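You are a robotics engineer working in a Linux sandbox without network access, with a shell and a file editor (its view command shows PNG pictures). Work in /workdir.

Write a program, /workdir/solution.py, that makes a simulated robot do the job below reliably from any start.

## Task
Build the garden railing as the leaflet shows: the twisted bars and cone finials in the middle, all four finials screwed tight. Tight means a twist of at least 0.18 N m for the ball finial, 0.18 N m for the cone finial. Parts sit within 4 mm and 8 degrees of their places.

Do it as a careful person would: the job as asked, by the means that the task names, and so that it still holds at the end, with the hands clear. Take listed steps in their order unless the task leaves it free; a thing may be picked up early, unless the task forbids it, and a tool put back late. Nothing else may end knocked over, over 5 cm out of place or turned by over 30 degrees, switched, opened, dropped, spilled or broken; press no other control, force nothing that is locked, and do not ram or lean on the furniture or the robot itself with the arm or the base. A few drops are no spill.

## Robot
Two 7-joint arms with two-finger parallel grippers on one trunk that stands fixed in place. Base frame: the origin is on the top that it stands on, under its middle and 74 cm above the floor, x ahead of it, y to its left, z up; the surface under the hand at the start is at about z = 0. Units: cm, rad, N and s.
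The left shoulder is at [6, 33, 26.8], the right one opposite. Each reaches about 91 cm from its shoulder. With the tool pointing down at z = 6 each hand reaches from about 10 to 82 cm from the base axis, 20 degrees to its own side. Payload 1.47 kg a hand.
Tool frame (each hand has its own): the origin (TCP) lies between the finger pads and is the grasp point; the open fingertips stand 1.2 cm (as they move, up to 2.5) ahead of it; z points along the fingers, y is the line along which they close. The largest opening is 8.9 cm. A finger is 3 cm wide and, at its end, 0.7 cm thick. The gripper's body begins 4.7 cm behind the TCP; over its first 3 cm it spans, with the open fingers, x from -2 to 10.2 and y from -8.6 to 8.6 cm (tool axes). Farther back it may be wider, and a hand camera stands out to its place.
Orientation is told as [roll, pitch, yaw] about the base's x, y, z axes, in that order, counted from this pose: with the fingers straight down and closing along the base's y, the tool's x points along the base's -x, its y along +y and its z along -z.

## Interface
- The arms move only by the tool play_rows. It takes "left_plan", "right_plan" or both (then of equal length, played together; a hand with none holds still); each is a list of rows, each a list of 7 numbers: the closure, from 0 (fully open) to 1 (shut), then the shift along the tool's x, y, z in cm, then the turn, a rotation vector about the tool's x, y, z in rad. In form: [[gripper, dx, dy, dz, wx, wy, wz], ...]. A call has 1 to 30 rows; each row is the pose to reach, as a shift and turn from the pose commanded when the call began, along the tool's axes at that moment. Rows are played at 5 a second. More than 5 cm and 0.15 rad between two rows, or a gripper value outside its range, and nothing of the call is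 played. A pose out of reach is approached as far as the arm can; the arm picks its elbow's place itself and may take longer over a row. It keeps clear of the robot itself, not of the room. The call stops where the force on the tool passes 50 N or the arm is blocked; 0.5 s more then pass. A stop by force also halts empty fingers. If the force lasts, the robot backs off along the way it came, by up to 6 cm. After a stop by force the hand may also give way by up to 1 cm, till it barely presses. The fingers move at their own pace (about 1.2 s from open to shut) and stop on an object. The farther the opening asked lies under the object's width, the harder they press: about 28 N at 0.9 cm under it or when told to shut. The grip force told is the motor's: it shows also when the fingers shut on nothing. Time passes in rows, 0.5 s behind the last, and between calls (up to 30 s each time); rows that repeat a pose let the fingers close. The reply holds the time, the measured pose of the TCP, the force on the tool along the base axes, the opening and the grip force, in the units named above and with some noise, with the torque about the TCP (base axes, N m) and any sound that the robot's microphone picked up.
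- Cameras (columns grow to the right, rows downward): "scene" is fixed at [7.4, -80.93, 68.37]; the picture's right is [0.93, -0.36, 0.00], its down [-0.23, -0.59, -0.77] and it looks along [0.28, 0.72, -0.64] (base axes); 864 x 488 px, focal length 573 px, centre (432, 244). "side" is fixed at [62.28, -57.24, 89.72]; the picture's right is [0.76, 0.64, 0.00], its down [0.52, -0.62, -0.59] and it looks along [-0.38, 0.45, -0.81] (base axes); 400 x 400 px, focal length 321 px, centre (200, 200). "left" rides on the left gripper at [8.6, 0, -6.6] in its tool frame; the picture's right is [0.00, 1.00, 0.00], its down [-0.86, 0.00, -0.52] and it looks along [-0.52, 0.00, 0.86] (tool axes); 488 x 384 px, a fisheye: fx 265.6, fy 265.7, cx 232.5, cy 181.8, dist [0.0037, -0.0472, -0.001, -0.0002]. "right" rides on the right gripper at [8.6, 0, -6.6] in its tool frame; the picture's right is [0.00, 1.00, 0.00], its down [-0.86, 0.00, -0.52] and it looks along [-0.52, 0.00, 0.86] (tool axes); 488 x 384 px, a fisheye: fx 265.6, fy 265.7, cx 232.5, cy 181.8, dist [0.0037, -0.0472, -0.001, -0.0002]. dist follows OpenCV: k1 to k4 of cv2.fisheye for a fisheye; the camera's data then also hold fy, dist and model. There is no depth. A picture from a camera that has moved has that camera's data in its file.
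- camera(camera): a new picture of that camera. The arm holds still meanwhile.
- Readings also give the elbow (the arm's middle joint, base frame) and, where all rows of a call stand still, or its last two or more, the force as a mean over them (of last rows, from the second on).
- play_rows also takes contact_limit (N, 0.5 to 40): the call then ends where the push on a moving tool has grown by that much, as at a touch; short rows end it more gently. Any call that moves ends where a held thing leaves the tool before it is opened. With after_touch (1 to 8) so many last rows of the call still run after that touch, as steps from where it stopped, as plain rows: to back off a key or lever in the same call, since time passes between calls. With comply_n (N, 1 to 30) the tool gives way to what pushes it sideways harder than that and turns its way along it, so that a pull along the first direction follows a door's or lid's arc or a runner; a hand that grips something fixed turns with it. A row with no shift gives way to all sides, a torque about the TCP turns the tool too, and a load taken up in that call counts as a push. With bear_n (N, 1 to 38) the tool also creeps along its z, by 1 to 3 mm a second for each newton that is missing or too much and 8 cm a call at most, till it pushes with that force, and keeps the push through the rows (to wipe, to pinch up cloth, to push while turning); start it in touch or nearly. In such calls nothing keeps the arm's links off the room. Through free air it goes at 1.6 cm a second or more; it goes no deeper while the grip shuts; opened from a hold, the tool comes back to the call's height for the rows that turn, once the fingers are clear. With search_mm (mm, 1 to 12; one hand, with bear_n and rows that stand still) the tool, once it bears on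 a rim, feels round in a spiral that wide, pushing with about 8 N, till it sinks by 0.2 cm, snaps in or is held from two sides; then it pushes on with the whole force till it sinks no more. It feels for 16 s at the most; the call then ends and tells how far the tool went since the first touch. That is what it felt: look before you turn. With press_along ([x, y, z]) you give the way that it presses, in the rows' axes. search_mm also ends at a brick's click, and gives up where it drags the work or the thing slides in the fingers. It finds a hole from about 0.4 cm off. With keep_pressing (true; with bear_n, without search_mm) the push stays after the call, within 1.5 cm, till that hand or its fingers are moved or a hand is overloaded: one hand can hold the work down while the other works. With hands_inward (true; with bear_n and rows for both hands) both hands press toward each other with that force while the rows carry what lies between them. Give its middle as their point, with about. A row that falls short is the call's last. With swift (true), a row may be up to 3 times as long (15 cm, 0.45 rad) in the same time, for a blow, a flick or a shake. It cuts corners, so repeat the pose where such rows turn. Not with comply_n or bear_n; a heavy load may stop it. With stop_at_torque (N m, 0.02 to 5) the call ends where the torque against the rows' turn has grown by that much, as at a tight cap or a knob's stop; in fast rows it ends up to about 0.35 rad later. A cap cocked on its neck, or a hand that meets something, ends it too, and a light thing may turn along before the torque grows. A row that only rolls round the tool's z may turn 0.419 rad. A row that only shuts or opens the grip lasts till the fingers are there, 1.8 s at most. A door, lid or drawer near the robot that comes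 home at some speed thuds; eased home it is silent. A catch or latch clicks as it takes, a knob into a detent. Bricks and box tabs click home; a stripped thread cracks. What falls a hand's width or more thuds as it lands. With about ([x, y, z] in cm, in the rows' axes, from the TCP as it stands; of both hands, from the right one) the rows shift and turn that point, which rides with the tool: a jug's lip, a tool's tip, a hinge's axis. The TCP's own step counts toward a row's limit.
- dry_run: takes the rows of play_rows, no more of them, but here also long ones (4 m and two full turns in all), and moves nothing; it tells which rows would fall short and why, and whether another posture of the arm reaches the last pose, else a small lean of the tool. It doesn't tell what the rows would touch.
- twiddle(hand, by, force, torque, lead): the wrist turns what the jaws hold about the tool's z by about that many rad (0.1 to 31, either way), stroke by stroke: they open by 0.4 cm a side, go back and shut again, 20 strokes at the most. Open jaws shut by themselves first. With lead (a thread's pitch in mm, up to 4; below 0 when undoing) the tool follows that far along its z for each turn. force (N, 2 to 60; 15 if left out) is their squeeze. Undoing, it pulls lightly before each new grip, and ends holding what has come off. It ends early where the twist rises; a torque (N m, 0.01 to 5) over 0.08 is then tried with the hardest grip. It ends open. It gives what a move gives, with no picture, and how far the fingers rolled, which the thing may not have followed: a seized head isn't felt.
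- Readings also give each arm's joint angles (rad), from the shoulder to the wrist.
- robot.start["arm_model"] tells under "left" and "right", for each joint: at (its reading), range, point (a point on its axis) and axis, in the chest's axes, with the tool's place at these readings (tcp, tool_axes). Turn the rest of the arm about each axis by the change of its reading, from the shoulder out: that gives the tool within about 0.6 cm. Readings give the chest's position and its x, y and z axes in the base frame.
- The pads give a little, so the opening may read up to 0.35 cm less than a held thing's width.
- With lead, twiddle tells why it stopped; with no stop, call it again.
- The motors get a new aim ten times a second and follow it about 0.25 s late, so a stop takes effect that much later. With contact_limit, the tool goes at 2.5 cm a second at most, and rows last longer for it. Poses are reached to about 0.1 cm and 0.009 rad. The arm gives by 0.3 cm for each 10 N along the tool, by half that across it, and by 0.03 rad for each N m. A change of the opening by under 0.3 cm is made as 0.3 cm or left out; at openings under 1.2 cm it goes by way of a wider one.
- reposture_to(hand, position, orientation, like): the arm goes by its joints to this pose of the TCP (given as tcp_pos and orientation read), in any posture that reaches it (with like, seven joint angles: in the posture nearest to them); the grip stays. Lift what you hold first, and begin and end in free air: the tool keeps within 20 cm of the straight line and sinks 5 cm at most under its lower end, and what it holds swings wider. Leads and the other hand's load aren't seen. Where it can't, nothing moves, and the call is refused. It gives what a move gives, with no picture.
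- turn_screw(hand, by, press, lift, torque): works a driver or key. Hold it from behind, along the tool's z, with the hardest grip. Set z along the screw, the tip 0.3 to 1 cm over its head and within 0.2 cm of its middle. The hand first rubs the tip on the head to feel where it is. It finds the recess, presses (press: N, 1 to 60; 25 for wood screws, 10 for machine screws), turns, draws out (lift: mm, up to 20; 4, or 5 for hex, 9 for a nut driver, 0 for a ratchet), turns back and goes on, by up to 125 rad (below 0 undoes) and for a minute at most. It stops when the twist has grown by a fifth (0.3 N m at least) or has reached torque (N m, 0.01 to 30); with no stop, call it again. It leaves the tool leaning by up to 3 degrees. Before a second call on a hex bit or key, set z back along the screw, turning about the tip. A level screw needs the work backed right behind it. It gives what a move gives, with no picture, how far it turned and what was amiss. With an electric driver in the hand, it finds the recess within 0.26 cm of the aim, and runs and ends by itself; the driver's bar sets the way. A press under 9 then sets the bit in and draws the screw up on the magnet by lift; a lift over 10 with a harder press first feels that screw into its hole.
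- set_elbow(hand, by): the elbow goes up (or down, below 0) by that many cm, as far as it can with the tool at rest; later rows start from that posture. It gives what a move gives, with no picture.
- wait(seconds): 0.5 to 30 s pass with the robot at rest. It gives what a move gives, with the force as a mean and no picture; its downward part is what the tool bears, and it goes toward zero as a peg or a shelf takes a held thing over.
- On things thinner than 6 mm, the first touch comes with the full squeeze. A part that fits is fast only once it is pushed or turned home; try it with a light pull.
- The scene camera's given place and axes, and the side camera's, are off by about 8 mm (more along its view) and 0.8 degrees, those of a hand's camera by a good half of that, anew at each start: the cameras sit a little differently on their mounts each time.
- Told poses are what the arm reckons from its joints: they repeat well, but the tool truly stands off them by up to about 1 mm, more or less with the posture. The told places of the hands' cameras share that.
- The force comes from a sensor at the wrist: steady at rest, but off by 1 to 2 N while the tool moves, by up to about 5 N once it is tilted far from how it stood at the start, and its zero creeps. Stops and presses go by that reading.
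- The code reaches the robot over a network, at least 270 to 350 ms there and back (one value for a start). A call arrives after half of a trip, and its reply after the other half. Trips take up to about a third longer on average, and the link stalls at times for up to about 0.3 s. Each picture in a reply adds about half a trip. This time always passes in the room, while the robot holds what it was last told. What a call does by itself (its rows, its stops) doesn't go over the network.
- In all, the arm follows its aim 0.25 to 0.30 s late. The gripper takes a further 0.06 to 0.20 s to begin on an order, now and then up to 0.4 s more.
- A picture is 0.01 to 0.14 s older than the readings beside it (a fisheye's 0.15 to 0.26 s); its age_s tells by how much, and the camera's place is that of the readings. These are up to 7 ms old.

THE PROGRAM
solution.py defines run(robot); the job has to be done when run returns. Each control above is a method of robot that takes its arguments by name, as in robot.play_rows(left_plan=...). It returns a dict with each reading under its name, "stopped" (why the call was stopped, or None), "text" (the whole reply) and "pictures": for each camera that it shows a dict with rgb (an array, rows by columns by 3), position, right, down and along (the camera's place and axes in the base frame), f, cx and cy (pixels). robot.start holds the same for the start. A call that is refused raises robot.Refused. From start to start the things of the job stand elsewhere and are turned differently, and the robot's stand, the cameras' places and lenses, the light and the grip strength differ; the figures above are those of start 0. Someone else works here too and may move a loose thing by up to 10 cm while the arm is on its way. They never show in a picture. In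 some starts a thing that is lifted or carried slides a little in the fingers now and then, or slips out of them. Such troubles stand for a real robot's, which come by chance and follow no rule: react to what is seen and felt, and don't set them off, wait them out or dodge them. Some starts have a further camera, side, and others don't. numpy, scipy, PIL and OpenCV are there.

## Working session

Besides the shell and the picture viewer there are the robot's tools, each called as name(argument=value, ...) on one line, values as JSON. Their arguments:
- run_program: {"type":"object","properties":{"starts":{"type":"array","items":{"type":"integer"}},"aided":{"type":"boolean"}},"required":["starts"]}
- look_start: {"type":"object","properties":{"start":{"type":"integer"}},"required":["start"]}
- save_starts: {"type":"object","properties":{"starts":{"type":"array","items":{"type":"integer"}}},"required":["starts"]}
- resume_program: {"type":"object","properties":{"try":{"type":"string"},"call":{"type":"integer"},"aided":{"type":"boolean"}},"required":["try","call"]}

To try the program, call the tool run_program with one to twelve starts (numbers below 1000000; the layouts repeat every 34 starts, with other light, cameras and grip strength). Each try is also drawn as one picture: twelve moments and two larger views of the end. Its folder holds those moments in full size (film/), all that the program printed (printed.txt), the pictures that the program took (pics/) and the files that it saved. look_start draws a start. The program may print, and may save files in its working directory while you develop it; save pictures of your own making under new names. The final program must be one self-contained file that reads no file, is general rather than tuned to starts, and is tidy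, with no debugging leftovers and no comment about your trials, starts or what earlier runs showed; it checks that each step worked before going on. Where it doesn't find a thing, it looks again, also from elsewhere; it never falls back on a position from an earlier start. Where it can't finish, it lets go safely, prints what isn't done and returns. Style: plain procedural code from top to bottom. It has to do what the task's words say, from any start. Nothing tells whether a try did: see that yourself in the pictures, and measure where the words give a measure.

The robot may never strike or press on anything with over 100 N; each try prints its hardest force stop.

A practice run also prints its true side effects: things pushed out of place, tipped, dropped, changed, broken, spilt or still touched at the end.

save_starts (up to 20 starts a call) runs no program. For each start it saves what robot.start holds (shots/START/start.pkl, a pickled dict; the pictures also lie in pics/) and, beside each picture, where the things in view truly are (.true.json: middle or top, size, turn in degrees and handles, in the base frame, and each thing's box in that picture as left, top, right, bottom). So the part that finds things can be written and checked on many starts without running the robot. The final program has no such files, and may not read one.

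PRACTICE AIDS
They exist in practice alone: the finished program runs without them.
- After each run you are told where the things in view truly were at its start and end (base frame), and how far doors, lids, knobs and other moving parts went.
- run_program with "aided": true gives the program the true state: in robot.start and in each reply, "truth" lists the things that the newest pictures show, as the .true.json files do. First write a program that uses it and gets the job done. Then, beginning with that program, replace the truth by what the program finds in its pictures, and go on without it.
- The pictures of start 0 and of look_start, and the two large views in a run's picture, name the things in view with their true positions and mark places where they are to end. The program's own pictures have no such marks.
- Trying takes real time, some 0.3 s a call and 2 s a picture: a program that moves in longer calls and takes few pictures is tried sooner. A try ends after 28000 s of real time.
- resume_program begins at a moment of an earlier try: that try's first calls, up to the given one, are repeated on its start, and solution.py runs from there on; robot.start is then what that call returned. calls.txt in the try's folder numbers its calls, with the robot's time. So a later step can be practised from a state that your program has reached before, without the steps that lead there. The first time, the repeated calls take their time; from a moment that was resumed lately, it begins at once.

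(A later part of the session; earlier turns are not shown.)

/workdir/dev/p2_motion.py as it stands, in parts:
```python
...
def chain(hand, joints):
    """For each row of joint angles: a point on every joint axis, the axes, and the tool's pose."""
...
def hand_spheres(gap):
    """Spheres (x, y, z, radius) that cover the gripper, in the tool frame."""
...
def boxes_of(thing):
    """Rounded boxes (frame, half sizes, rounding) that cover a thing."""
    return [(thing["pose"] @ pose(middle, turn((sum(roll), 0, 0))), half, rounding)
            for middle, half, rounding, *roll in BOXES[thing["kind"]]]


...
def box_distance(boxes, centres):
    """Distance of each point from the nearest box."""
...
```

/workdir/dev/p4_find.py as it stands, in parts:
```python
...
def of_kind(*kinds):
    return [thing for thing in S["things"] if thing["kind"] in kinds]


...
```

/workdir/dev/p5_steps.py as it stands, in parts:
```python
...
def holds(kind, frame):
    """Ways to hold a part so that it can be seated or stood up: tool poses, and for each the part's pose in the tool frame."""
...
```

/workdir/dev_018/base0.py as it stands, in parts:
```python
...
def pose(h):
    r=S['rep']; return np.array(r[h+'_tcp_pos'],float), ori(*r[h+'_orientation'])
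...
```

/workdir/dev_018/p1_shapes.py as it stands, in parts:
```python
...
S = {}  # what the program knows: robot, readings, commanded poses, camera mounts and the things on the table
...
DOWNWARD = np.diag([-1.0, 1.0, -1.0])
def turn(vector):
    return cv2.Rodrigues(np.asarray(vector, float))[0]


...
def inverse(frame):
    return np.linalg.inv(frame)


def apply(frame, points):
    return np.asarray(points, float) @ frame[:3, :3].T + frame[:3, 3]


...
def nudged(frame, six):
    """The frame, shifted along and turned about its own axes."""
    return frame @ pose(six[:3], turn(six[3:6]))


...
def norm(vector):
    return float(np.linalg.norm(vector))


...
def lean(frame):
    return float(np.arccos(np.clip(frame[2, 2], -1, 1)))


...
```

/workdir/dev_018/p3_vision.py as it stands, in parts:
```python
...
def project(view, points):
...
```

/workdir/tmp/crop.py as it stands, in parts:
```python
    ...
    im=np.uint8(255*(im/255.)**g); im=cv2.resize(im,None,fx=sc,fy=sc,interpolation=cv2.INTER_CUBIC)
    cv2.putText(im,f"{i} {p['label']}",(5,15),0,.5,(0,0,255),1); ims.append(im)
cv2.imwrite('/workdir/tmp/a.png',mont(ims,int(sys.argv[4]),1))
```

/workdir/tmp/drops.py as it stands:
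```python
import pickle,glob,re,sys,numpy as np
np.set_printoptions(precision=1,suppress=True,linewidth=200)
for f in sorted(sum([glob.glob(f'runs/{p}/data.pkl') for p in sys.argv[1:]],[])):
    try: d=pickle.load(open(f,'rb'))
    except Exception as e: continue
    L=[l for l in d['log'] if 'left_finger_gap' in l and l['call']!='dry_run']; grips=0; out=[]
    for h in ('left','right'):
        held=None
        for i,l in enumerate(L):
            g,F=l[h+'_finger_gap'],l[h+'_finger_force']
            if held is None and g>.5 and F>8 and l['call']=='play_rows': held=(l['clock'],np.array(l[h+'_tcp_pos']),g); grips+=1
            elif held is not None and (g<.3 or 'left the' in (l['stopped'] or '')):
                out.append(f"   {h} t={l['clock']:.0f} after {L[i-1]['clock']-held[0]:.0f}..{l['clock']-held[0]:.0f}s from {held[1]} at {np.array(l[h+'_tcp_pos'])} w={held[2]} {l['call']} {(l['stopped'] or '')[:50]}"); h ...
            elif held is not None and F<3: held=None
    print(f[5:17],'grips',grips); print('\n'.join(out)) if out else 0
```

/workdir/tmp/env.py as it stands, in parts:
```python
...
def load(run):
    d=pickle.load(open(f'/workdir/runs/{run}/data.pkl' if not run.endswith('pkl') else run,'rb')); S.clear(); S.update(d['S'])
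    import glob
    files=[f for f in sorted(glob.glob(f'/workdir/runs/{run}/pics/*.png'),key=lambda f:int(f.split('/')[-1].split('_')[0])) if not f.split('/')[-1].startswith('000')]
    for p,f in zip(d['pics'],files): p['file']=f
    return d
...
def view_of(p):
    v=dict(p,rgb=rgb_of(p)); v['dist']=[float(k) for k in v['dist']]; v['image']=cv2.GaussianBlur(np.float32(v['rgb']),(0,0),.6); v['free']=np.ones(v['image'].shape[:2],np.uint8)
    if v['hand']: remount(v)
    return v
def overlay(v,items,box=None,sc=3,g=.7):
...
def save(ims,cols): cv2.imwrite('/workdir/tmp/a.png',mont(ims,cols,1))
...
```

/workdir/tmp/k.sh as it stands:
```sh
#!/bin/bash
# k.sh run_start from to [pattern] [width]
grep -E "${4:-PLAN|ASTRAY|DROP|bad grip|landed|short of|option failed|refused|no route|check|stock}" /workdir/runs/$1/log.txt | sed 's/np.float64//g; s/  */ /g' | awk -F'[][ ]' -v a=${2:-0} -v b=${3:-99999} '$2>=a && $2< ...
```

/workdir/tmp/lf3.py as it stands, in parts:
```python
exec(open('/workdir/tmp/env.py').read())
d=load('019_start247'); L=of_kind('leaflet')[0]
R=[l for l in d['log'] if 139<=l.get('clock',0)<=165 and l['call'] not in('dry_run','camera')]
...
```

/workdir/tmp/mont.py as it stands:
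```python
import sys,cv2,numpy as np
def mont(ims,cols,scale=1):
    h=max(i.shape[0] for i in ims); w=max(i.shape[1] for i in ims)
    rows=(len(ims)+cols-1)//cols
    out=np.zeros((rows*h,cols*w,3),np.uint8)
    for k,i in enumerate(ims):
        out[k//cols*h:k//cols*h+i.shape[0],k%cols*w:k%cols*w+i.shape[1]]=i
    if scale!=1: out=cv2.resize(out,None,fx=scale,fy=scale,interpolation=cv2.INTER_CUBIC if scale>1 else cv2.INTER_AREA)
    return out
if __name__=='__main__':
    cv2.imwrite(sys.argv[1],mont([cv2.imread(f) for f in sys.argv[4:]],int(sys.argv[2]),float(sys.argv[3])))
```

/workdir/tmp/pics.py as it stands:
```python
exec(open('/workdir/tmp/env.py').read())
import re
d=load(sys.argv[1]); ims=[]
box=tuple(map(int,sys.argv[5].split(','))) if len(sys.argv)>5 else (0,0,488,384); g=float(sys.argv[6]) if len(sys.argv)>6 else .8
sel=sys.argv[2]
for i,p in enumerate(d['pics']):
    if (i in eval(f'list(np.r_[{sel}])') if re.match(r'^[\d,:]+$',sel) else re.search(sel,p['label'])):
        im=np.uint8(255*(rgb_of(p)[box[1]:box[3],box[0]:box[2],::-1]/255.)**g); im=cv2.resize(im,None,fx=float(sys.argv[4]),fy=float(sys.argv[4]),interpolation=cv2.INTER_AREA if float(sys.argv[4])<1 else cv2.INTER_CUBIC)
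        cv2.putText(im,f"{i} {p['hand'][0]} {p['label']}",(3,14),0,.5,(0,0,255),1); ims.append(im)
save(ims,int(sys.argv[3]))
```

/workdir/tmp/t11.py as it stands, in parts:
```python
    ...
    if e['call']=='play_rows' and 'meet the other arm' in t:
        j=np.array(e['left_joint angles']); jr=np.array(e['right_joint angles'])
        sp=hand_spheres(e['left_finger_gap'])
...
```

```bash
cd /workdir; cat > tmp/sync2.py <<'E'
exec(open('/workdir/tmp/env.py').read())
import glob
rows=[];info=[]
for f in sorted(glob.glob('/workdir/runs/01[6-9]_*/data.pkl')):
    try: d=load(f.split('/')[-2])
    except: continue
    R=[l for l in d['log'] if 'clock' in l and 'left_joint angles' in l]
    last=None
    for a,b in zip(R,R[1:]):
        if b['call']=='reposture_to' and not b['stopped']:
            h=b['args']['hand']; ja,jb=np.array(a[h+'_joint angles']),np.array(b[h+'_joint angles'])
            P=chain(h,np.linspace(ja,jb,9))[2][:,:3,3]
            rows.append([b['clock']-a['clock'],*abs(jb-ja),np.linalg.norm(np.diff(P,axis=0),axis=1).sum(),np.linalg.norm(P-np.linspace(P[0],P[-1],9),axis=1).max()]); info.append((f.split('/')[-2],b['clock'],b['text'].split('chest axes')[-1].split('\n',1)[-1][:100]))
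rows=np.array(rows); pickle.dump((rows,info),open('/workdir/tmp/rep.pkl','wb'))
m=rows[:,1:8].max(1); k=rows[:,1:8].argmax(1)
for j in range(7):
    for lo in (0,.5,1,1.5,2,2.5,3,4):
        s=(k==j)&(m>lo)&(m<lo+.5)
        if s.sum()>5: print(j,lo,s.sum(),np.percentile(rows[s,0],[1,10,50,90,99]))
import collections
print(collections.Counter(i[2][:60] for i in info).most_common(8))
E
python3 tmp/sync2.py
```

```text
0 0 247 [1.246 2.1   3.    3.2   3.3  ]
0 0.5 822 [ 1.7    2.1    2.6    3.4   21.327]
0 1 258 [ 2.2    2.3    2.7    3.83  14.778]
0 1.5 70 [2.769 2.8   3.2   3.61  4.262]
0 2 12 [3.4   3.41  3.75  3.9   4.256]
1 0 64 [1.5   1.6   2.15  3.    4.569]
1 0.5 448 [ 1.8    2.     2.7    3.5   20.026]
1 1 97 [ 2.2    2.46   3.1   13.38  25.788]
1 1.5 19 [ 2.9    2.98   3.5    8.42  30.662]
2 0 12 [ 1.511  1.6    1.7    2.43  17.986]
2 0.5 12 [1.611 1.71  1.9   2.09  2.634]
3 0 105 [ 1.104  1.6    1.8    3.16  14.544]
3 0.5 204 [ 1.7    1.9    2.4    4.4   16.094]
3 1 250 [ 2.3    2.4    3.    12.28  33.255]
3 1.5 11 [2.71 2.8  3.1  3.7  4.33]
4 0 11 [1.51 1.6  1.7  2.4  2.94]
4 0.5 27 [1.7   1.9   2.1   2.7   2.874]
4 1 20 [2.119 2.2   2.6   3.01  3.424]
5 0 20 [ 1.119  1.29   1.5    4.68  20.025]
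5 0.5 101 [1.7 1.8 2.  2.7 3.8]
5 1 11 [2.31 2.4  2.5  2.8  3.34]
6 0 85 [ 1.3    1.4    1.7    2.4   18.864]
6 0.5 795 [1.7   2.    2.8   3.6   6.406]
6 1 520 [2.2   2.39  2.7   3.5   7.981]
6 1.5 943 [2.742 2.9   3.6   4.3   9.416]
6 2 463 [ 3.3    3.5    4.     4.98  22.176]
6 2.5 519 [ 3.9    4.     4.5    5.1   26.512]
6 3 475 [ 4.4   4.5   5.1   9.48 24.3 ]
6 4 129 [ 5.6   5.8   6.1   7.52 20.06]
[(': [[1.0, 0.0, 0.0], [0.0, 1.0, 0.0], [0.0, 0.0, 1.0]]', 5006), (': [[1.0, -0.0001, 0.0], [0.0001, 1.0, 0.0], [0.0, 0.0, 1.0]]', 635), (': [[1.0, 0.0001, 0.0], [-0.0001, 1.0, 0.0], [0.0, 0.0, 1.0]]', 569), ('hardest press of base, trunk or arm so far: 45 N\nstops so fa', 360), (': [[1.0, 0.0002, 0.0], [-0.0002, 1.0, 0.0], [0.0, 0.0, 1.0]]', 206), (': [[1.0, -0.0002, 0.0], [0.0002, 1.0, 0.0], [0.0, 0.0, 1.0]]', 185), ('stops so far: 1, the hardest at 50 N', 88), (': [[1.0, 0.0003, 0.0], [-0.0003, 1.0, 0.0], [0.0, 0.0, 1.0]]', 20)]
```

```bash
cd /workdir; cat > tmp/lf2.py <<'E'
exec(open('/workdir/tmp/env.py').read())
d=load('019_start247'); L=of_kind('leaflet')[0]; ims=[]
edge=np.vstack([np.linspace((x,-9.5,0.1),(x,9.2,26.4),40) for x in (-21,21)]+[np.linspace((-21,y,z),(21,y,z),40) for y,z in ((-9.5,.1),(9.2,26.4))])
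for i in (26,28):
    p=d['pics'][i]; S['mount'][p['hand']]=p['mount']; v=view_of(p)
    im=overlay(v,[apply(L['pose'],edge)],None,1,.7); cv2.putText(im,f"{i} {p['label']}",(3,14),0,.5,(0,0,255),1); ims.append(im)
im=cv2.imread('/workdir/runs/019_start247/pics/000_scene.png'); ims.append(cv2.resize(im,None,fx=.7,fy=.7))
import glob; f=sorted(glob.glob('/workdir/runs/019_start247/film/*')); print(f); ims.append(cv2.resize(cv2.imread(f[1]),None,fx=.7,fy=.7))
save(ims,2)
R=[l for l in d['log'] if 145<=l.get('clock',0)<=150.1 and l['call'] not in('dry_run','camera')]
J=np.linspace(R[0]['right_joint angles'],R[-1]['right_joint angles'],25)[:10]; sp=hand_spheres(8.88)
for T in chain('right',J)[2]:
    c=apply(T,sp[:,:3]); dd=box_distance(boxes_of(L)[:1],c)-sp[:,3]; k=dd.argmin(); print(T[:3,3].round(1),round(lean(T@pose(axes=DOWNWARD)),2),round(float(dd[k]),1),sp[k].round(1),apply(inverse(L['pose']),c[k]).round(1))
E
python3 tmp/lf2.py
```

```text
['/workdir/runs/019_start247/film/00_0s.png', '/workdir/runs/019_start247/film/01_67s.png', '/workdir/runs/019_start247/film/02_173s.png', '/workdir/runs/019_start247/film/03_276s.png', '/workdir/runs/019_start247/film/04_425s.png', '/workdir/runs/019_start247/film/05_661s.png', '/workdir/runs/019_start247/film/06_1033s.png', '/workdir/runs/019_start247/film/07_1280s.png', '/workdir/runs/019_start247/film/08_1600s.png', '/workdir/runs/019_start247/film/09_1993s.png', '/workdir/runs/019_start247/film/10_2757s.png', '/workdir/runs/019_start247/film/11_3087s.png']
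[ 62.  -27.4  23.9] 0.0 6.2 [ 0.   7.2 -5.4  1.9] [29.   7.1 29.3]
[ 62.2 -24.6  24.1] 0.0 4.0 [1.2 4.8 0.8 0.4] [25.6  4.7 23.3]
[ 62.2 -21.8  24.3] 0.0 1.9 [1.2 4.8 0.8 0.4] [23.2  4.8 23.4]
[ 62.1 -18.9  24.5] 0.0 1.4 [1.2 4.8 0.8 0.4] [20.7  4.6 23.6]
[ 61.8 -16.1  24.6] 0.0 1.7 [1.2 4.8 0.8 0.4] [18.3  4.3 23.8]
[ 61.4 -13.3  24.8] 0.0 2.2 [1.2 4.8 0.8 0.4] [15.8  3.8 23.9]
[ 60.8 -10.4  24.9] 0.0 2.9 [1.2 4.8 0.8 0.4] [13.4  3.1 24.1]
[60.1 -7.6 25. ] 0.0 3.7 [1.2 4.8 0.8 0.4] [11.   2.3 24.2]
[59.2 -4.8 25.2] 0.0 4.6 [1.2 4.8 0.8 0.4] [ 8.6  1.2 24.3]
[58.1 -2.  25.3] 0.0 5.7 [1.2 4.8 0.8 0.4] [ 6.2 -0.  24.4]
```

View /workdir/tmp/a.png

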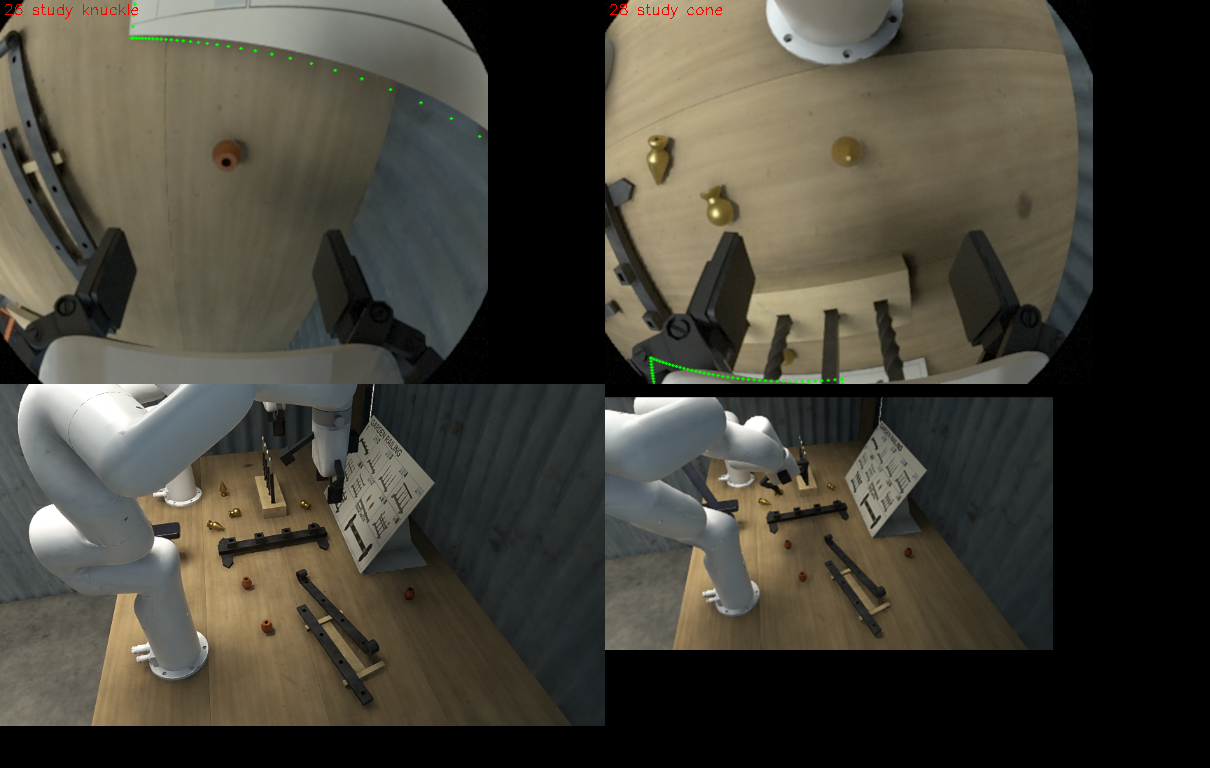

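```bash
cd /workdir; cat > tmp/lf4.py <<'E'
exec(open('/workdir/tmp/env.py').read())
import glob
for f in sorted(glob.glob('/workdir/runs/01[6-9]_*/data.pkl')):
    run=f.split('/')[-2]
    try: d=load(run)
    except: continue
    if not of_kind('leaflet'): continue
    L=of_kind('leaflet')[0]; B=boxes_of(L)
    T=[(p['call'],t['centre'][:2]) for p in d['pics'] for t in p['truth'] or [] if t['name']=='railing leaflet']
    R=[(i,l) for i,l in enumerate(d['log']) if 'clock' in l and 'left_joint angles' in l]
    for (_,a),(i,b) in zip(R,R[1:]):
        if b['call']=='reposture_to':
            h=b['args']['hand']; J=np.linspace(a[h+'_joint angles'],b[h+'_joint angles'],30); sp=hand_spheres(b[h+'_finger_gap'])
            P=chain(h,J)[2]; c=sp[:,:3]@P[:,:3,:3].transpose(0,2,1)+P[:,None,:3,3]; dd=box_distance(B,c)-sp[:,3]
            k=np.unravel_index(dd.argmin(),dd.shape)
            if dd.min()<2.6:
                bef=[t for n,t in T if n<=i][-1:]; aft=[t for n,t in T if n>i][:1]
                print(run,b['clock'],round(float(dd.min()),1),'at',k[0],sp[k[1]].round(1),apply(inverse(L['pose']),c[k]).round(0),bef,aft)
E
python3 tmp/lf4.py | cut -c1-160 | awk '!($1=="019_start247" && $2>160)' | head -60
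```

```text
018_start219 628.8 2.5 at 29 [ 0.6 -2.8 -2.5  1.4] [-24.   9.  29.] [[61.7, -13.2]] []
019_start247 150.0 1.4 at 3 [1.2 4.8 0.8 0.4] [22.  5. 24.] [[63.0, 2.7]] [[60.6, 15.4]]
019_start249 857.5 2.2 at 4 [ 0.6  2.7 -2.5  1.4] [23. -2. 18.] [[60.6, -19.3]] [[60.6, -19.3]]
```

```bash
cd /workdir; cat > tmp/sync3.py <<'E'
exec(open('/workdir/tmp/env.py').read())
import glob
np.set_printoptions(precision=2,suppress=True,linewidth=200)
for f in sorted(glob.glob('/workdir/runs/01[3-9]_*/data.pkl')):
    try: d=load(f.split('/')[-2])
    except: continue
    R=[l for l in d['log'] if 'clock' in l and l['call']!='dry_run' and 'left_joint angles' in l]
    for a,b,c in zip(R,R[1:],R[2:]):
        if b['call']=='reposture_to' and b['stopped']:
            h=b['args']['hand']; ja,jb,jg=np.array(a[h+'_joint angles']),np.array(b[h+'_joint angles']),np.array(b['args']['like'])
            P=chain(h,np.linspace(ja,jg,200))[2][:,:3,3]; e=np.linalg.norm(P-b[h+'_tcp_pos'],axis=1); k=e.argmin()
            print(f[14:26],'dev',e.min().round(2),'share',k/200,(np.array(b[h+'_tcp_pos'])-P[k]),'from',P[0],'to',P[-1],'\n    j', jb-(ja+(jg-ja)*k/199), 'next',np.array(c[h+'_joint angles'])-jb)
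E
python3 tmp/sync3.py | cut -c1-200
```

```text
013_start137 dev 0.48 share 0.735 [ 0.25 -0.12  0.39] from [41.77 24.54 25.26] to [33.72 -6.57 25.47] 
    j [-0.06 -0.01  0.05 -0.   -0.   -0.    0.  ] next [ 0.    0.01  0.   -0.    0.    0.    0.  ]
016_start175 dev 0.12 share 0.095 [-0.03  0.11 -0.  ] from [ 17.03 -10.92  28.09] to [25.69 -8.56 28.  ] 
    j [-0. -0.  0.  0. -0.  0. -0.] next [ 0.  0.  0. -0.  0.  0.  0.]
016_start175 dev 0.12 share 0.455 [-0.02  0.09  0.08] from [ 27.67 -53.8   27.99] to [ 31.48 -13.26  28.  ] 
    j [-0.02 -0.    0.02 -0.    0.01  0.   -0.  ] next [-0.01  0.   -0.    0.    0.    0.    0.  ]
016_start175 dev 0.05 share 0.0 [ 0.04  0.03 -0.01] from [ 34.62 -40.8   28.05] to [ 31.48 -12.19  28.  ] 
    j [ 0.  0.  0. -0.  0.  0. -0.] next [0. 0. 0. 0. 0. 0. 0.]
016_start175 dev 0.08 share 0.0 [ 0.02 -0.06  0.06] from [ 69.64 -63.41  12.04] to [ 66.76 -51.79   6.46] 
    j [ 0.  0.  0. -0.  0.  0. -0.] next [0. 0. 0. 0. 0. 0. 0.]
016_start176 dev 0.25 share 0.975 [-0.06  0.12  0.21] from [ 50.6  -32.36  28.  ] to [ 31.44 -19.45  28.  ] 
    j [ 0.01 -0.   -0.   -0.   -0.    0.   -0.02] next [0. 0. 0. 0. 0. 0. 0.]
016_start187 dev 0.07 share 0.98 [0.04 0.01 0.06] from [ 80.12 -17.09  25.09] to [49.41 14.31 25.81] 
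    j [ 0.01 -0.01 -0.02  0.01  0.01 -0.01 -0.  ] next [ 0.  0.  0.  0. -0.  0.  0.]
017_start204 dev 0.12 share 0.845 [0.03 0.08 0.09] from [41.63 41.14 43.96] to [21.05  3.14 44.  ] 
    j [-0.04 -0.    0.03 -0.    0.    0.    0.01] next [-0.01  0.   -0.    0.    0.    0.    0.  ]
018_start218 dev 0.18 share 0.835 [-0.16  0.07 -0.02] from [ 39.51 -40.14  18.16] to [42.84  2.71 24.47] 
    j [-0.03  0.02  0.05 -0.04 -0.06  0.06  0.05] next [-0.01  0.   -0.01  0.   -0.    0.    0.01]
019_start240 dev 0.05 share 0.485 [-0.    0.05 -0.  ] from [12.42 -1.88 12.  ] to [25.42 -1.22 24.26] 
    j [-0.02 -0.    0.01  0.01  0.01 -0.01 -0.04] next [ 0. -0.  0.  0.  0.  0. -0.]
019_start242 dev 0.05 share 0.85 [-0.05 -0.03 -0.01] from [41.8  14.8  47.98] to [18.33 -9.78 48.  ] 
    j [-0.43  0.01  0.44 -0.01 -0.01  0.01  0.01] next [-0.   -0.   -0.01 -0.   -0.01 -0.    0.01]
019_start249 dev 0.67 share 0.86 [0.27 0.09 0.61] from [ 28.03 -66.47   8.23] to [ 24.77 -18.05  25.62] 
    j [-0.04 -0.01  0.04 -0.01  0.01 -0.   -0.01] next [-0.  0. -0.  0.  0. -0.  0.]
```

```bash
cd /workdir; python3 tmp/pics.py 019_start242 188:194 3 1.3 100,20,380,384 0.55
```

```text
(no output)
```

View /workdir/tmp/a.png

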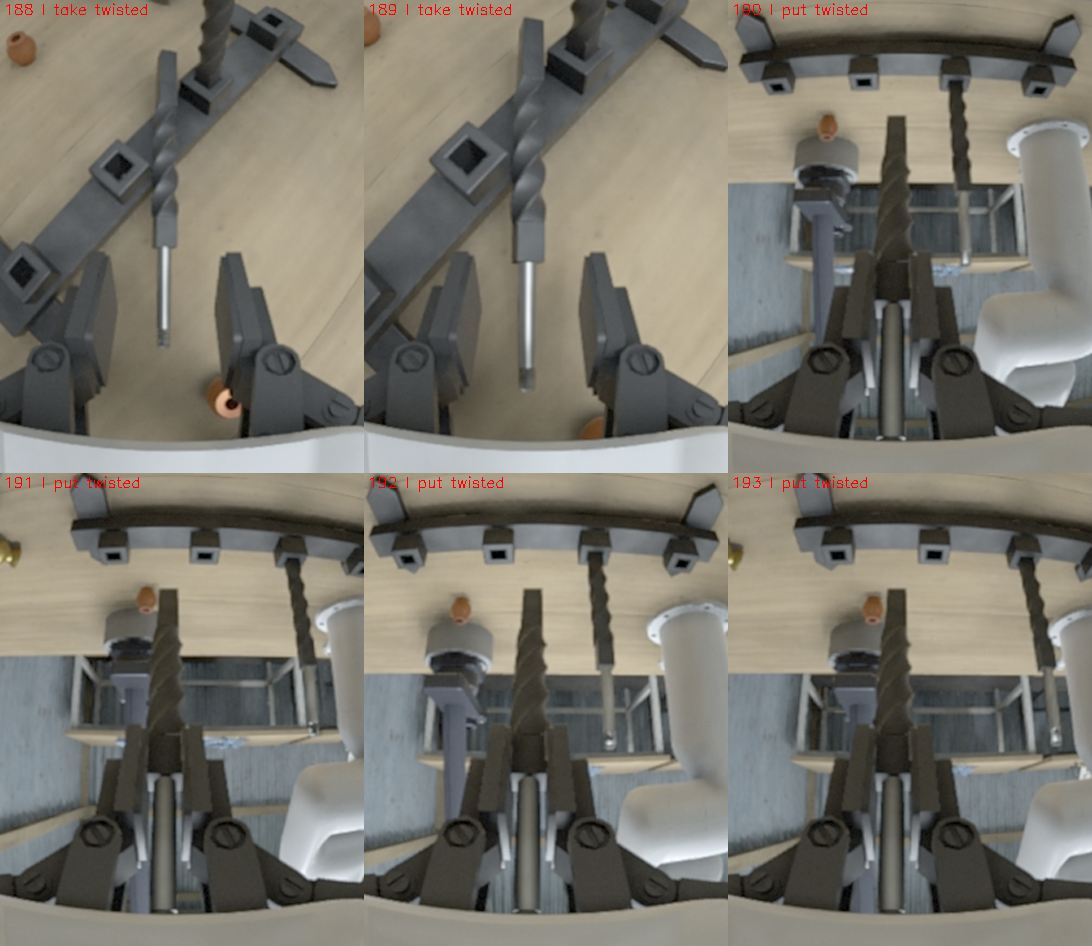

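```bash
cd /workdir; cat > tmp/hb.py <<'E'
exec(open('/workdir/tmp/env.py').read())
d=load('019_start242')
frame=pose((0,0,.75),turn((0,np.pi/2,0)))
H=[h for h in holds('twisted',frame)][1]; held=H['helds'][0]; print(held.round(2))
about,back=held@pose((0,0,H['height'])),pose((0,0,-H['height']))
ims=[]
for i in (190,191):
    p=d['pics'][i]; S['mount'][p['hand']]=p['mount']; v=view_of(p)
    for sw in np.arange(-.5,.51,.1):
        f=v['tool']@nudged(about,(0,0,0,0,sw,0))@back
        print(i,round(sw,2),project(v,apply(f,[(0.6,0,0),(-.6,0,0)])).round(0).tolist())
    break
E
python3 tmp/hb.py; grep -l "lean\|1.57$" runs/01[4-9]_*/log.txt | while read f; do awk -v f=$f '/PLAN (twisted|plain)/{ly=($NF>0.9 && $0!~/stop/); n=0} ly && /held/{if($5==0&&$6==0)printf "%s %s", f, $0; n++} ly && /gauge|\] in -?[0-9]|down/{printf " | %s %s", $3,$4; if($3=="down")print ""}' $f; done | sed 's/  */ /g; s/runs.//g; s/.log.txt//g' | cut -c1-330
```

```text
[[-0.72  0.   -0.7   8.04]
 [ 0.    1.    0.    0.  ]
 [ 0.7   0.   -0.72 11.43]
 [ 0.    0.    0.    1.  ]]
190 -0.5 [[230.0, 117.0], [230.0, 105.0]]
190 -0.4 [[230.0, 104.0], [230.0, 92.0]]
190 -0.3 [[230.0, 91.0], [230.0, 79.0]]
190 -0.2 [[230.0, 78.0], [230.0, 66.0]]
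190 -0.1 [[230.0, 65.0], [229.0, 53.0]]
190 -0.0 [[229.0, 52.0], [229.0, 41.0]]
190 0.1 [[229.0, 40.0], [229.0, 28.0]]
190 0.2 [[229.0, 27.0], [229.0, 15.0]]
190 0.3 [[229.0, 14.0], [228.0, 3.0]]
190 0.4 [[228.0, 2.0], [228.0, -9.0]]
190 0.5 [[228.0, -10.0], [227.0, -21.0]]
018_start216 [1382 p148] held plain 0 0 [ 0. 0.021 -0. -0.003 -0.001 0. ] 0.65018_start216 [1886 p204] held plain 0 0 [-0.011 0.087 -0. -0.002 0.017 -0. ] 0.84 | gauge 0.08018_start216 [1908 p206] held plain 0 0 [ 0. 0.022 0. -0.002 -0.013 -0. ] 0.88 | in 0.00018_start216 [1973 p208] held plain 0 0 [-0.009 -0. 0. 0.002 0.008 -0.
 | down 0.00
019_start1044 [811 p106] held twisted 0 0 [-0.004 -0.005 0. 0.001 0.006 0. ] 0.93 | gauge 0.04019_start1044 [844 p108] held twisted 0 0 [-0.003 0.001 0. -0.003 -0.007 0. ] 0.99 | in 0.01 | down 0.03
019_start242 [1608 p192] held twisted 0 0 [ 0.002 -0. 0. 0. -0.006 -0. ] 0.3019_start242 [1637 p194] held twisted 0 0 [-0.01 0. -0. 0. 0.03 -0. ] 0.45 | in -0.84 | down -0.36
```

```bash
cd /workdir; python3 tmp/drops.py '016_*' '019_*' | cut -c1-150; for s in 249 240 239; do echo == $s; tmp/k.sh 019_start$s 0 2000 "PLAN|ASTRAY|bad grip|found|landed" 150 | awk '/ASTRAY/{n=7} n>0{print; n--}'; done
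```

```text
016_start170 grips 11
   right t=916 after 6..7s from [ 50.4 -26.8   3. ] at [29.4  1.9 27.5] w=2.41 play_rows stopped in row 1 (right hand): the held thing left
016_start175 grips 12
   left t=996 after 4..6s from [ 17.  -10.9   2.8] at [ 17.8 -10.7  28.1] w=2.64 reposture_to stopped (left hand): the held thing left the tool;
   right t=1088 after 4..7s from [ 18.  -44.5   3. ] at [ 36.4 -36.6  28.8] w=2.59 reposture_to stopped (right hand): the held thing left the tool
016_start176 grips 10
   right t=903 after 4..8s from [ 50.6 -32.5   2.8] at [ 31.8 -19.4  28.3] w=2.41 reposture_to stopped (right hand): the held thing left the tool
016_start180 grips 8
   right t=1171 after 2..4s from [ 26.3 -53.5   2.8] at [ 26.3 -53.5  24.2] w=2.61 play_rows stopped in row 5 (right hand): the held thing left
016_start187 grips 2
   right t=236 after 3..6s from [ 80.2 -17.   17.4] at [50.1 14.1 25.9] w=0.8 reposture_to stopped (right hand): the held thing left the tool
016_start192 grips 16
016_start195 grips 5
016_start201 grips 23
   left t=1590 after 0..2s from [18.  32.4  4.2] at [18.  32.4  8.3] w=2.61 play_rows stopped in row 5 (left hand): the held thing left 
   left t=1706 after 2..4s from [38.  54.4  4.4] at [37.9 54.4 23.7] w=2.54 play_rows stopped in row 4 (left hand): the held thing left 
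019_start104 grips 7
019_start104 grips 8
019_start239 grips 21
   left t=671 after 0..2s from [ 23.9 -21.    2.8] at [ 23.9 -20.9   8.1] w=2.62 play_rows stopped in row 6 (left hand): the held thing left 
   left t=1722 after 5..8s from [24.8 27.8  4.4] at [41.9 49.2  6.5] w=2.55 play_rows stopped in row 9 (left hand): the held thing left 
   left t=1890 after 81..100s from [42.  49.4  4.4] at [39.5 -4.4 23.8] w=2.55 twiddle the grip shut on nothing
019_start240 grips 25
   left t=1544 after 0..2s from [17.7 33.4  3.5] at [17.8 33.3  8.1] w=2.69 play_rows stopped in row 6 (left hand): the held thing left 
   right t=777 after 4..6s from [12.4 -1.9  2.8] at [18.6 -0.3 17.7] w=2.6 reposture_to stopped (right hand): the held thing left the tool
   right t=2533 after 61..82s from [42.  -6.9  4.4] at [28.4  4.2 24. ] w=2.6 twiddle the grip shut on nothing
   right t=2888 after 60..80s from [25.9 20.8  4.3] at [29.   4.1 24. ] w=2.64 twiddle the grip shut on nothing
019_start241 grips 21
   right t=3103 after 0..2s from [23.4 -3.6  3.9] at [23.3 -3.3  8.8] w=2.92 play_rows 
019_start242 grips 3
   left t=207 after 5..7s from [41.9 14.8 15.5] at [23.1 -7.4 48. ] w=1.2 reposture_to stopped (left hand): the held thing left the tool;
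019_start245 grips 25
   left t=2665 after 58..80s from [18.1  2.5  4.4] at [ 23.6 -14.2  24.1] w=2.67 twiddle the grip shut on nothing
   left t=2859 after 58..78s from [41.9 -9.4  4.3] at [ 23.6 -14.   24. ] w=2.67 twiddle the grip shut on nothing
   right t=2239 after 161..189s from [14.7  9.3  4.4] at [ 21.8 -15.4  23.6] w=2.65 twiddle the grip shut on nothing
019_start246 grips 28
   right t=1856 after 60..83s from [21.8 12.1  4.4] at [12.3 -2.  24.1] w=2.57 twiddle the grip shut on nothing
   right t=2094 after 49..71s from [18.2 15.9  4.5] at [12.5 -1.8 24.1] w=2.6 twiddle the grip shut on nothing
   right t=2432 after 86..110s from [ 42.1 -20.    4.4] at [12.4 -1.1 24. ] w=2.69 twiddle the grip shut on nothing
   right t=2732 after 63..84s from [ 42.2 -20.1   4.4] at [12.6  1.4 24. ] w=2.69 twiddle the grip shut on nothing
019_start247 grips 22
019_start249 grips 22
   right t=636 after 0..2s from [ 19.4 -57.1   2.8] at [ 19.4 -57.    7.9] w=2.55 play_rows stopped in row 6 (right hand): the held thing left
   right t=771 after 2..4s from [ 58.2 -46.4   3. ] at [ 58.1 -46.5  16. ] w=2.6 play_rows stopped in row 2 (right hand): the held thing left
   right t=1085 after 2..5s from [ 28.  -66.5   2.7] at [ 30.4 -21.3  24.8] w=2.4 reposture_to stopped (right hand): the held thing left the tool
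== 249
[636 p63] ASTRAY the knuckle has left the fingers
[677 p71] found knuckle 0.77 [ 19.682 -56.6 1.35 ] 1.57
[690 p73] found knuckle 0.91 [ 19.611 -56.549 1.5 ] 0.0
[690 p73] PLAN knuckle -12.0 right 5.3 0 [ 19.611 -56.549 0. ] 0.0
[745 p78] PLAN knuckle -4.0 right 4.4 1.2 [ 58.099 -46.291 0. ] 0.0
[771 p80] ASTRAY the part has left the fingers
[811 p88] found knuckle 0.81 [ 57.701 -51.302 1.5 ] 0.0
[827 p90] found knuckle 1.01 [ 57.677 -51.261 1.5 ] 0.0
[827 p90] PLAN knuckle -4.0 right 5.7 0 [ 57.677 -51.261 0. ] 0.0
[889 p95] PLAN knuckle 4.0 right 4.3 1.2 [ 29.429 -33.08 0. ] 0.0
[943 p100] PLAN knuckle 12.0 right 2.1 1.0 stop rough [ 2.663 -42.843 0. ] 0.0
[987 p102] landed 0.00 [14.25, -72.12, 3.05] [-0.002, -0.501, -2.145] F [1.0, 0.6, -0.2] gap 2.6
[1085 p111] ASTRAY the part has left the fingers
[1123 p119] found scrolled 0.8 [ 31.297 -20.623 1.779] 1.54
[1141 p121] found scrolled 0.78 [ 31.326 -20.677 1.886] 1.57
[1141 p121] PLAN scrolled 0.0 right -3.8 5.4 stop rough [ 31.404 -20.285 1.886] 1.57
[1163 p123] bad grip [33.05, -21.96, 4.17] [-0.619, 0.038, 2.946] F [0.2, -1.3, -1.3] gap 4.53
[1168 p123] ASTRAY the scrolled rail cannot be gripped as planned
[1201 p131] found scrolled 0.81 [ 31.238 -20.585 1.867] 1.55
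[1216 p133] found scrolled 0.77 [ 31.296 -20.654 2.026] 1.59
[1216 p133] PLAN scrolled 0.0 right -3.8 5.4 stop rough [ 31.375 -20.262 2.032] 1.59
[1261 p135] landed -0.02 [28.52, -66.01, 3.06] [-0.152, 0.0, -2.623] F [0.5, 0.5, -4.9] gap 0.8
[1276 p137] found scrolled 0.82 [ 30.059 -64.648 1.2 ] 1.57
[1276 p137] PLAN scrolled 0.0 right 4.3 0.0 stop rough [ 30.257 -64.996 1.2 ] 1.57
[1857 p167] ASTRAY the cone finial cannot be gripped as planned
[1892 p175] found cone 0.72 [30.108 3.542 2.1 ] 0.0
[1904 p177] found cone 0.79 [30.091 3.559 2.1 ] 0.0
[1904 p177] PLAN cone 4.0 right 6.8 0 [30.091 3.559 0. ] 0.0
== 240
[600 p63] ASTRAY the knuckle is not where it was
[632 p71] found knuckle 0.88 [ 31.974 -55.218 1.5 ] 0.0
[645 p73] found knuckle 1.0 [ 31.998 -55.314 1.5 ] 0.0
[645 p73] PLAN knuckle -12.0 right 5.7 0 [ 31.998 -55.314 0. ] 0.0
[695 p78] PLAN knuckle -4.0 right 5.7 0 [ 41.669 -17.783 0. ] 0.0
[753 p83] PLAN knuckle 4.0 right 5.5 0 [12.354 -1.913 0. ] 0.0
[777 p85] ASTRAY the part has left the fingers
[815 p93] found knuckle 0.82 [24.794 -0.554 1.5 ] 0.0
[829 p95] found knuckle 0.97 [24.664 -0.613 1.5 ] 0.0
[829 p95] PLAN knuckle 4.0 right 4.9 0 [ 33.179 -38.164 0. ] 0.0
[943 p105] PLAN knuckle 12.0 right 2.0 1.2 [24.664 -0.613 0. ] 0.0
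[1012 p110] PLAN scrolled 0.0 right 5.7 0.8 [ 18.243 -52.372 0. ] 0.0
[1105 p119] PLAN cone -4.0 right 2.4 0.2 stop rough [24.876 14.898 1.699] 1.76
[1544 p134] ASTRAY the cone finial has left the fingers
[1582 p142] found cone 0.73 [17.476 33.317 2.1 ] 0.0
[1597 p144] found cone 0.75 [17.455 33.28 2.1 ] 0.0
[1597 p144] PLAN cone 4.0 left 2.3 2.4 stop [17.455 33.28 0. ] 0.0
[1634 p146] landed -0.04 [42.34, 40.98, 3.49] [-0.002, -0.564, -3.14] F [0.1, 0.4, 0.1] gap 2.69
[1640 p146] PLAN cone 4.0 left 6.9 0 [42. 41. 0.] 0.0
[1909 p153] PLAN ball -12.0 left 2.6 2.4 stop [15.253 25.381 0. ] 0.0
== 239
[671 p66] ASTRAY the knuckle has left the fingers
[707 p74] found knuckle 0.97 [ 23.364 -20.906 1.5 ] 0.0
[717 p76] found knuckle 1.01 [ 23.355 -20.883 1.5 ] 0.0
[717 p76] PLAN knuckle -4.0 left 4.9 0 [ 23.355 -20.883 0. ] 0.0
[776 p81] PLAN knuckle 4.0 left 4.0 1.2 [ 8.771 -17.126 0. ] 0.0
[846 p86] PLAN knuckle 12.0 right 3.0 1.2 [ 22.034 -35.198 0. ] 0.0
[897 p91] PLAN scrolled 0.0 right 6.8 0 [ 47.915 -45.572 0. ] 0.0
[1722 p120] ASTRAY the ball finial has left the fingers
[1756 p128] found ball 0.79 [41.939 49.454 2. ] 0.0
[1769 p130] found ball 0.82 [41.938 49.378 2. ] 0.0
[1769 p130] PLAN ball -12.0 left 5.1 0 [41.938 49.378 0. ] 0.0
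[1934 p150] found ball 0.76 [33.885 2.075 1.32 ] 1.52
[1949 p152] found ball 0.81 [33.936 2.043 1.32 ] 1.52
[1949 p152] PLAN ball -12.0 right 1.1 0.0 stop rough [15.163 16.376 1.219] 1.52
```

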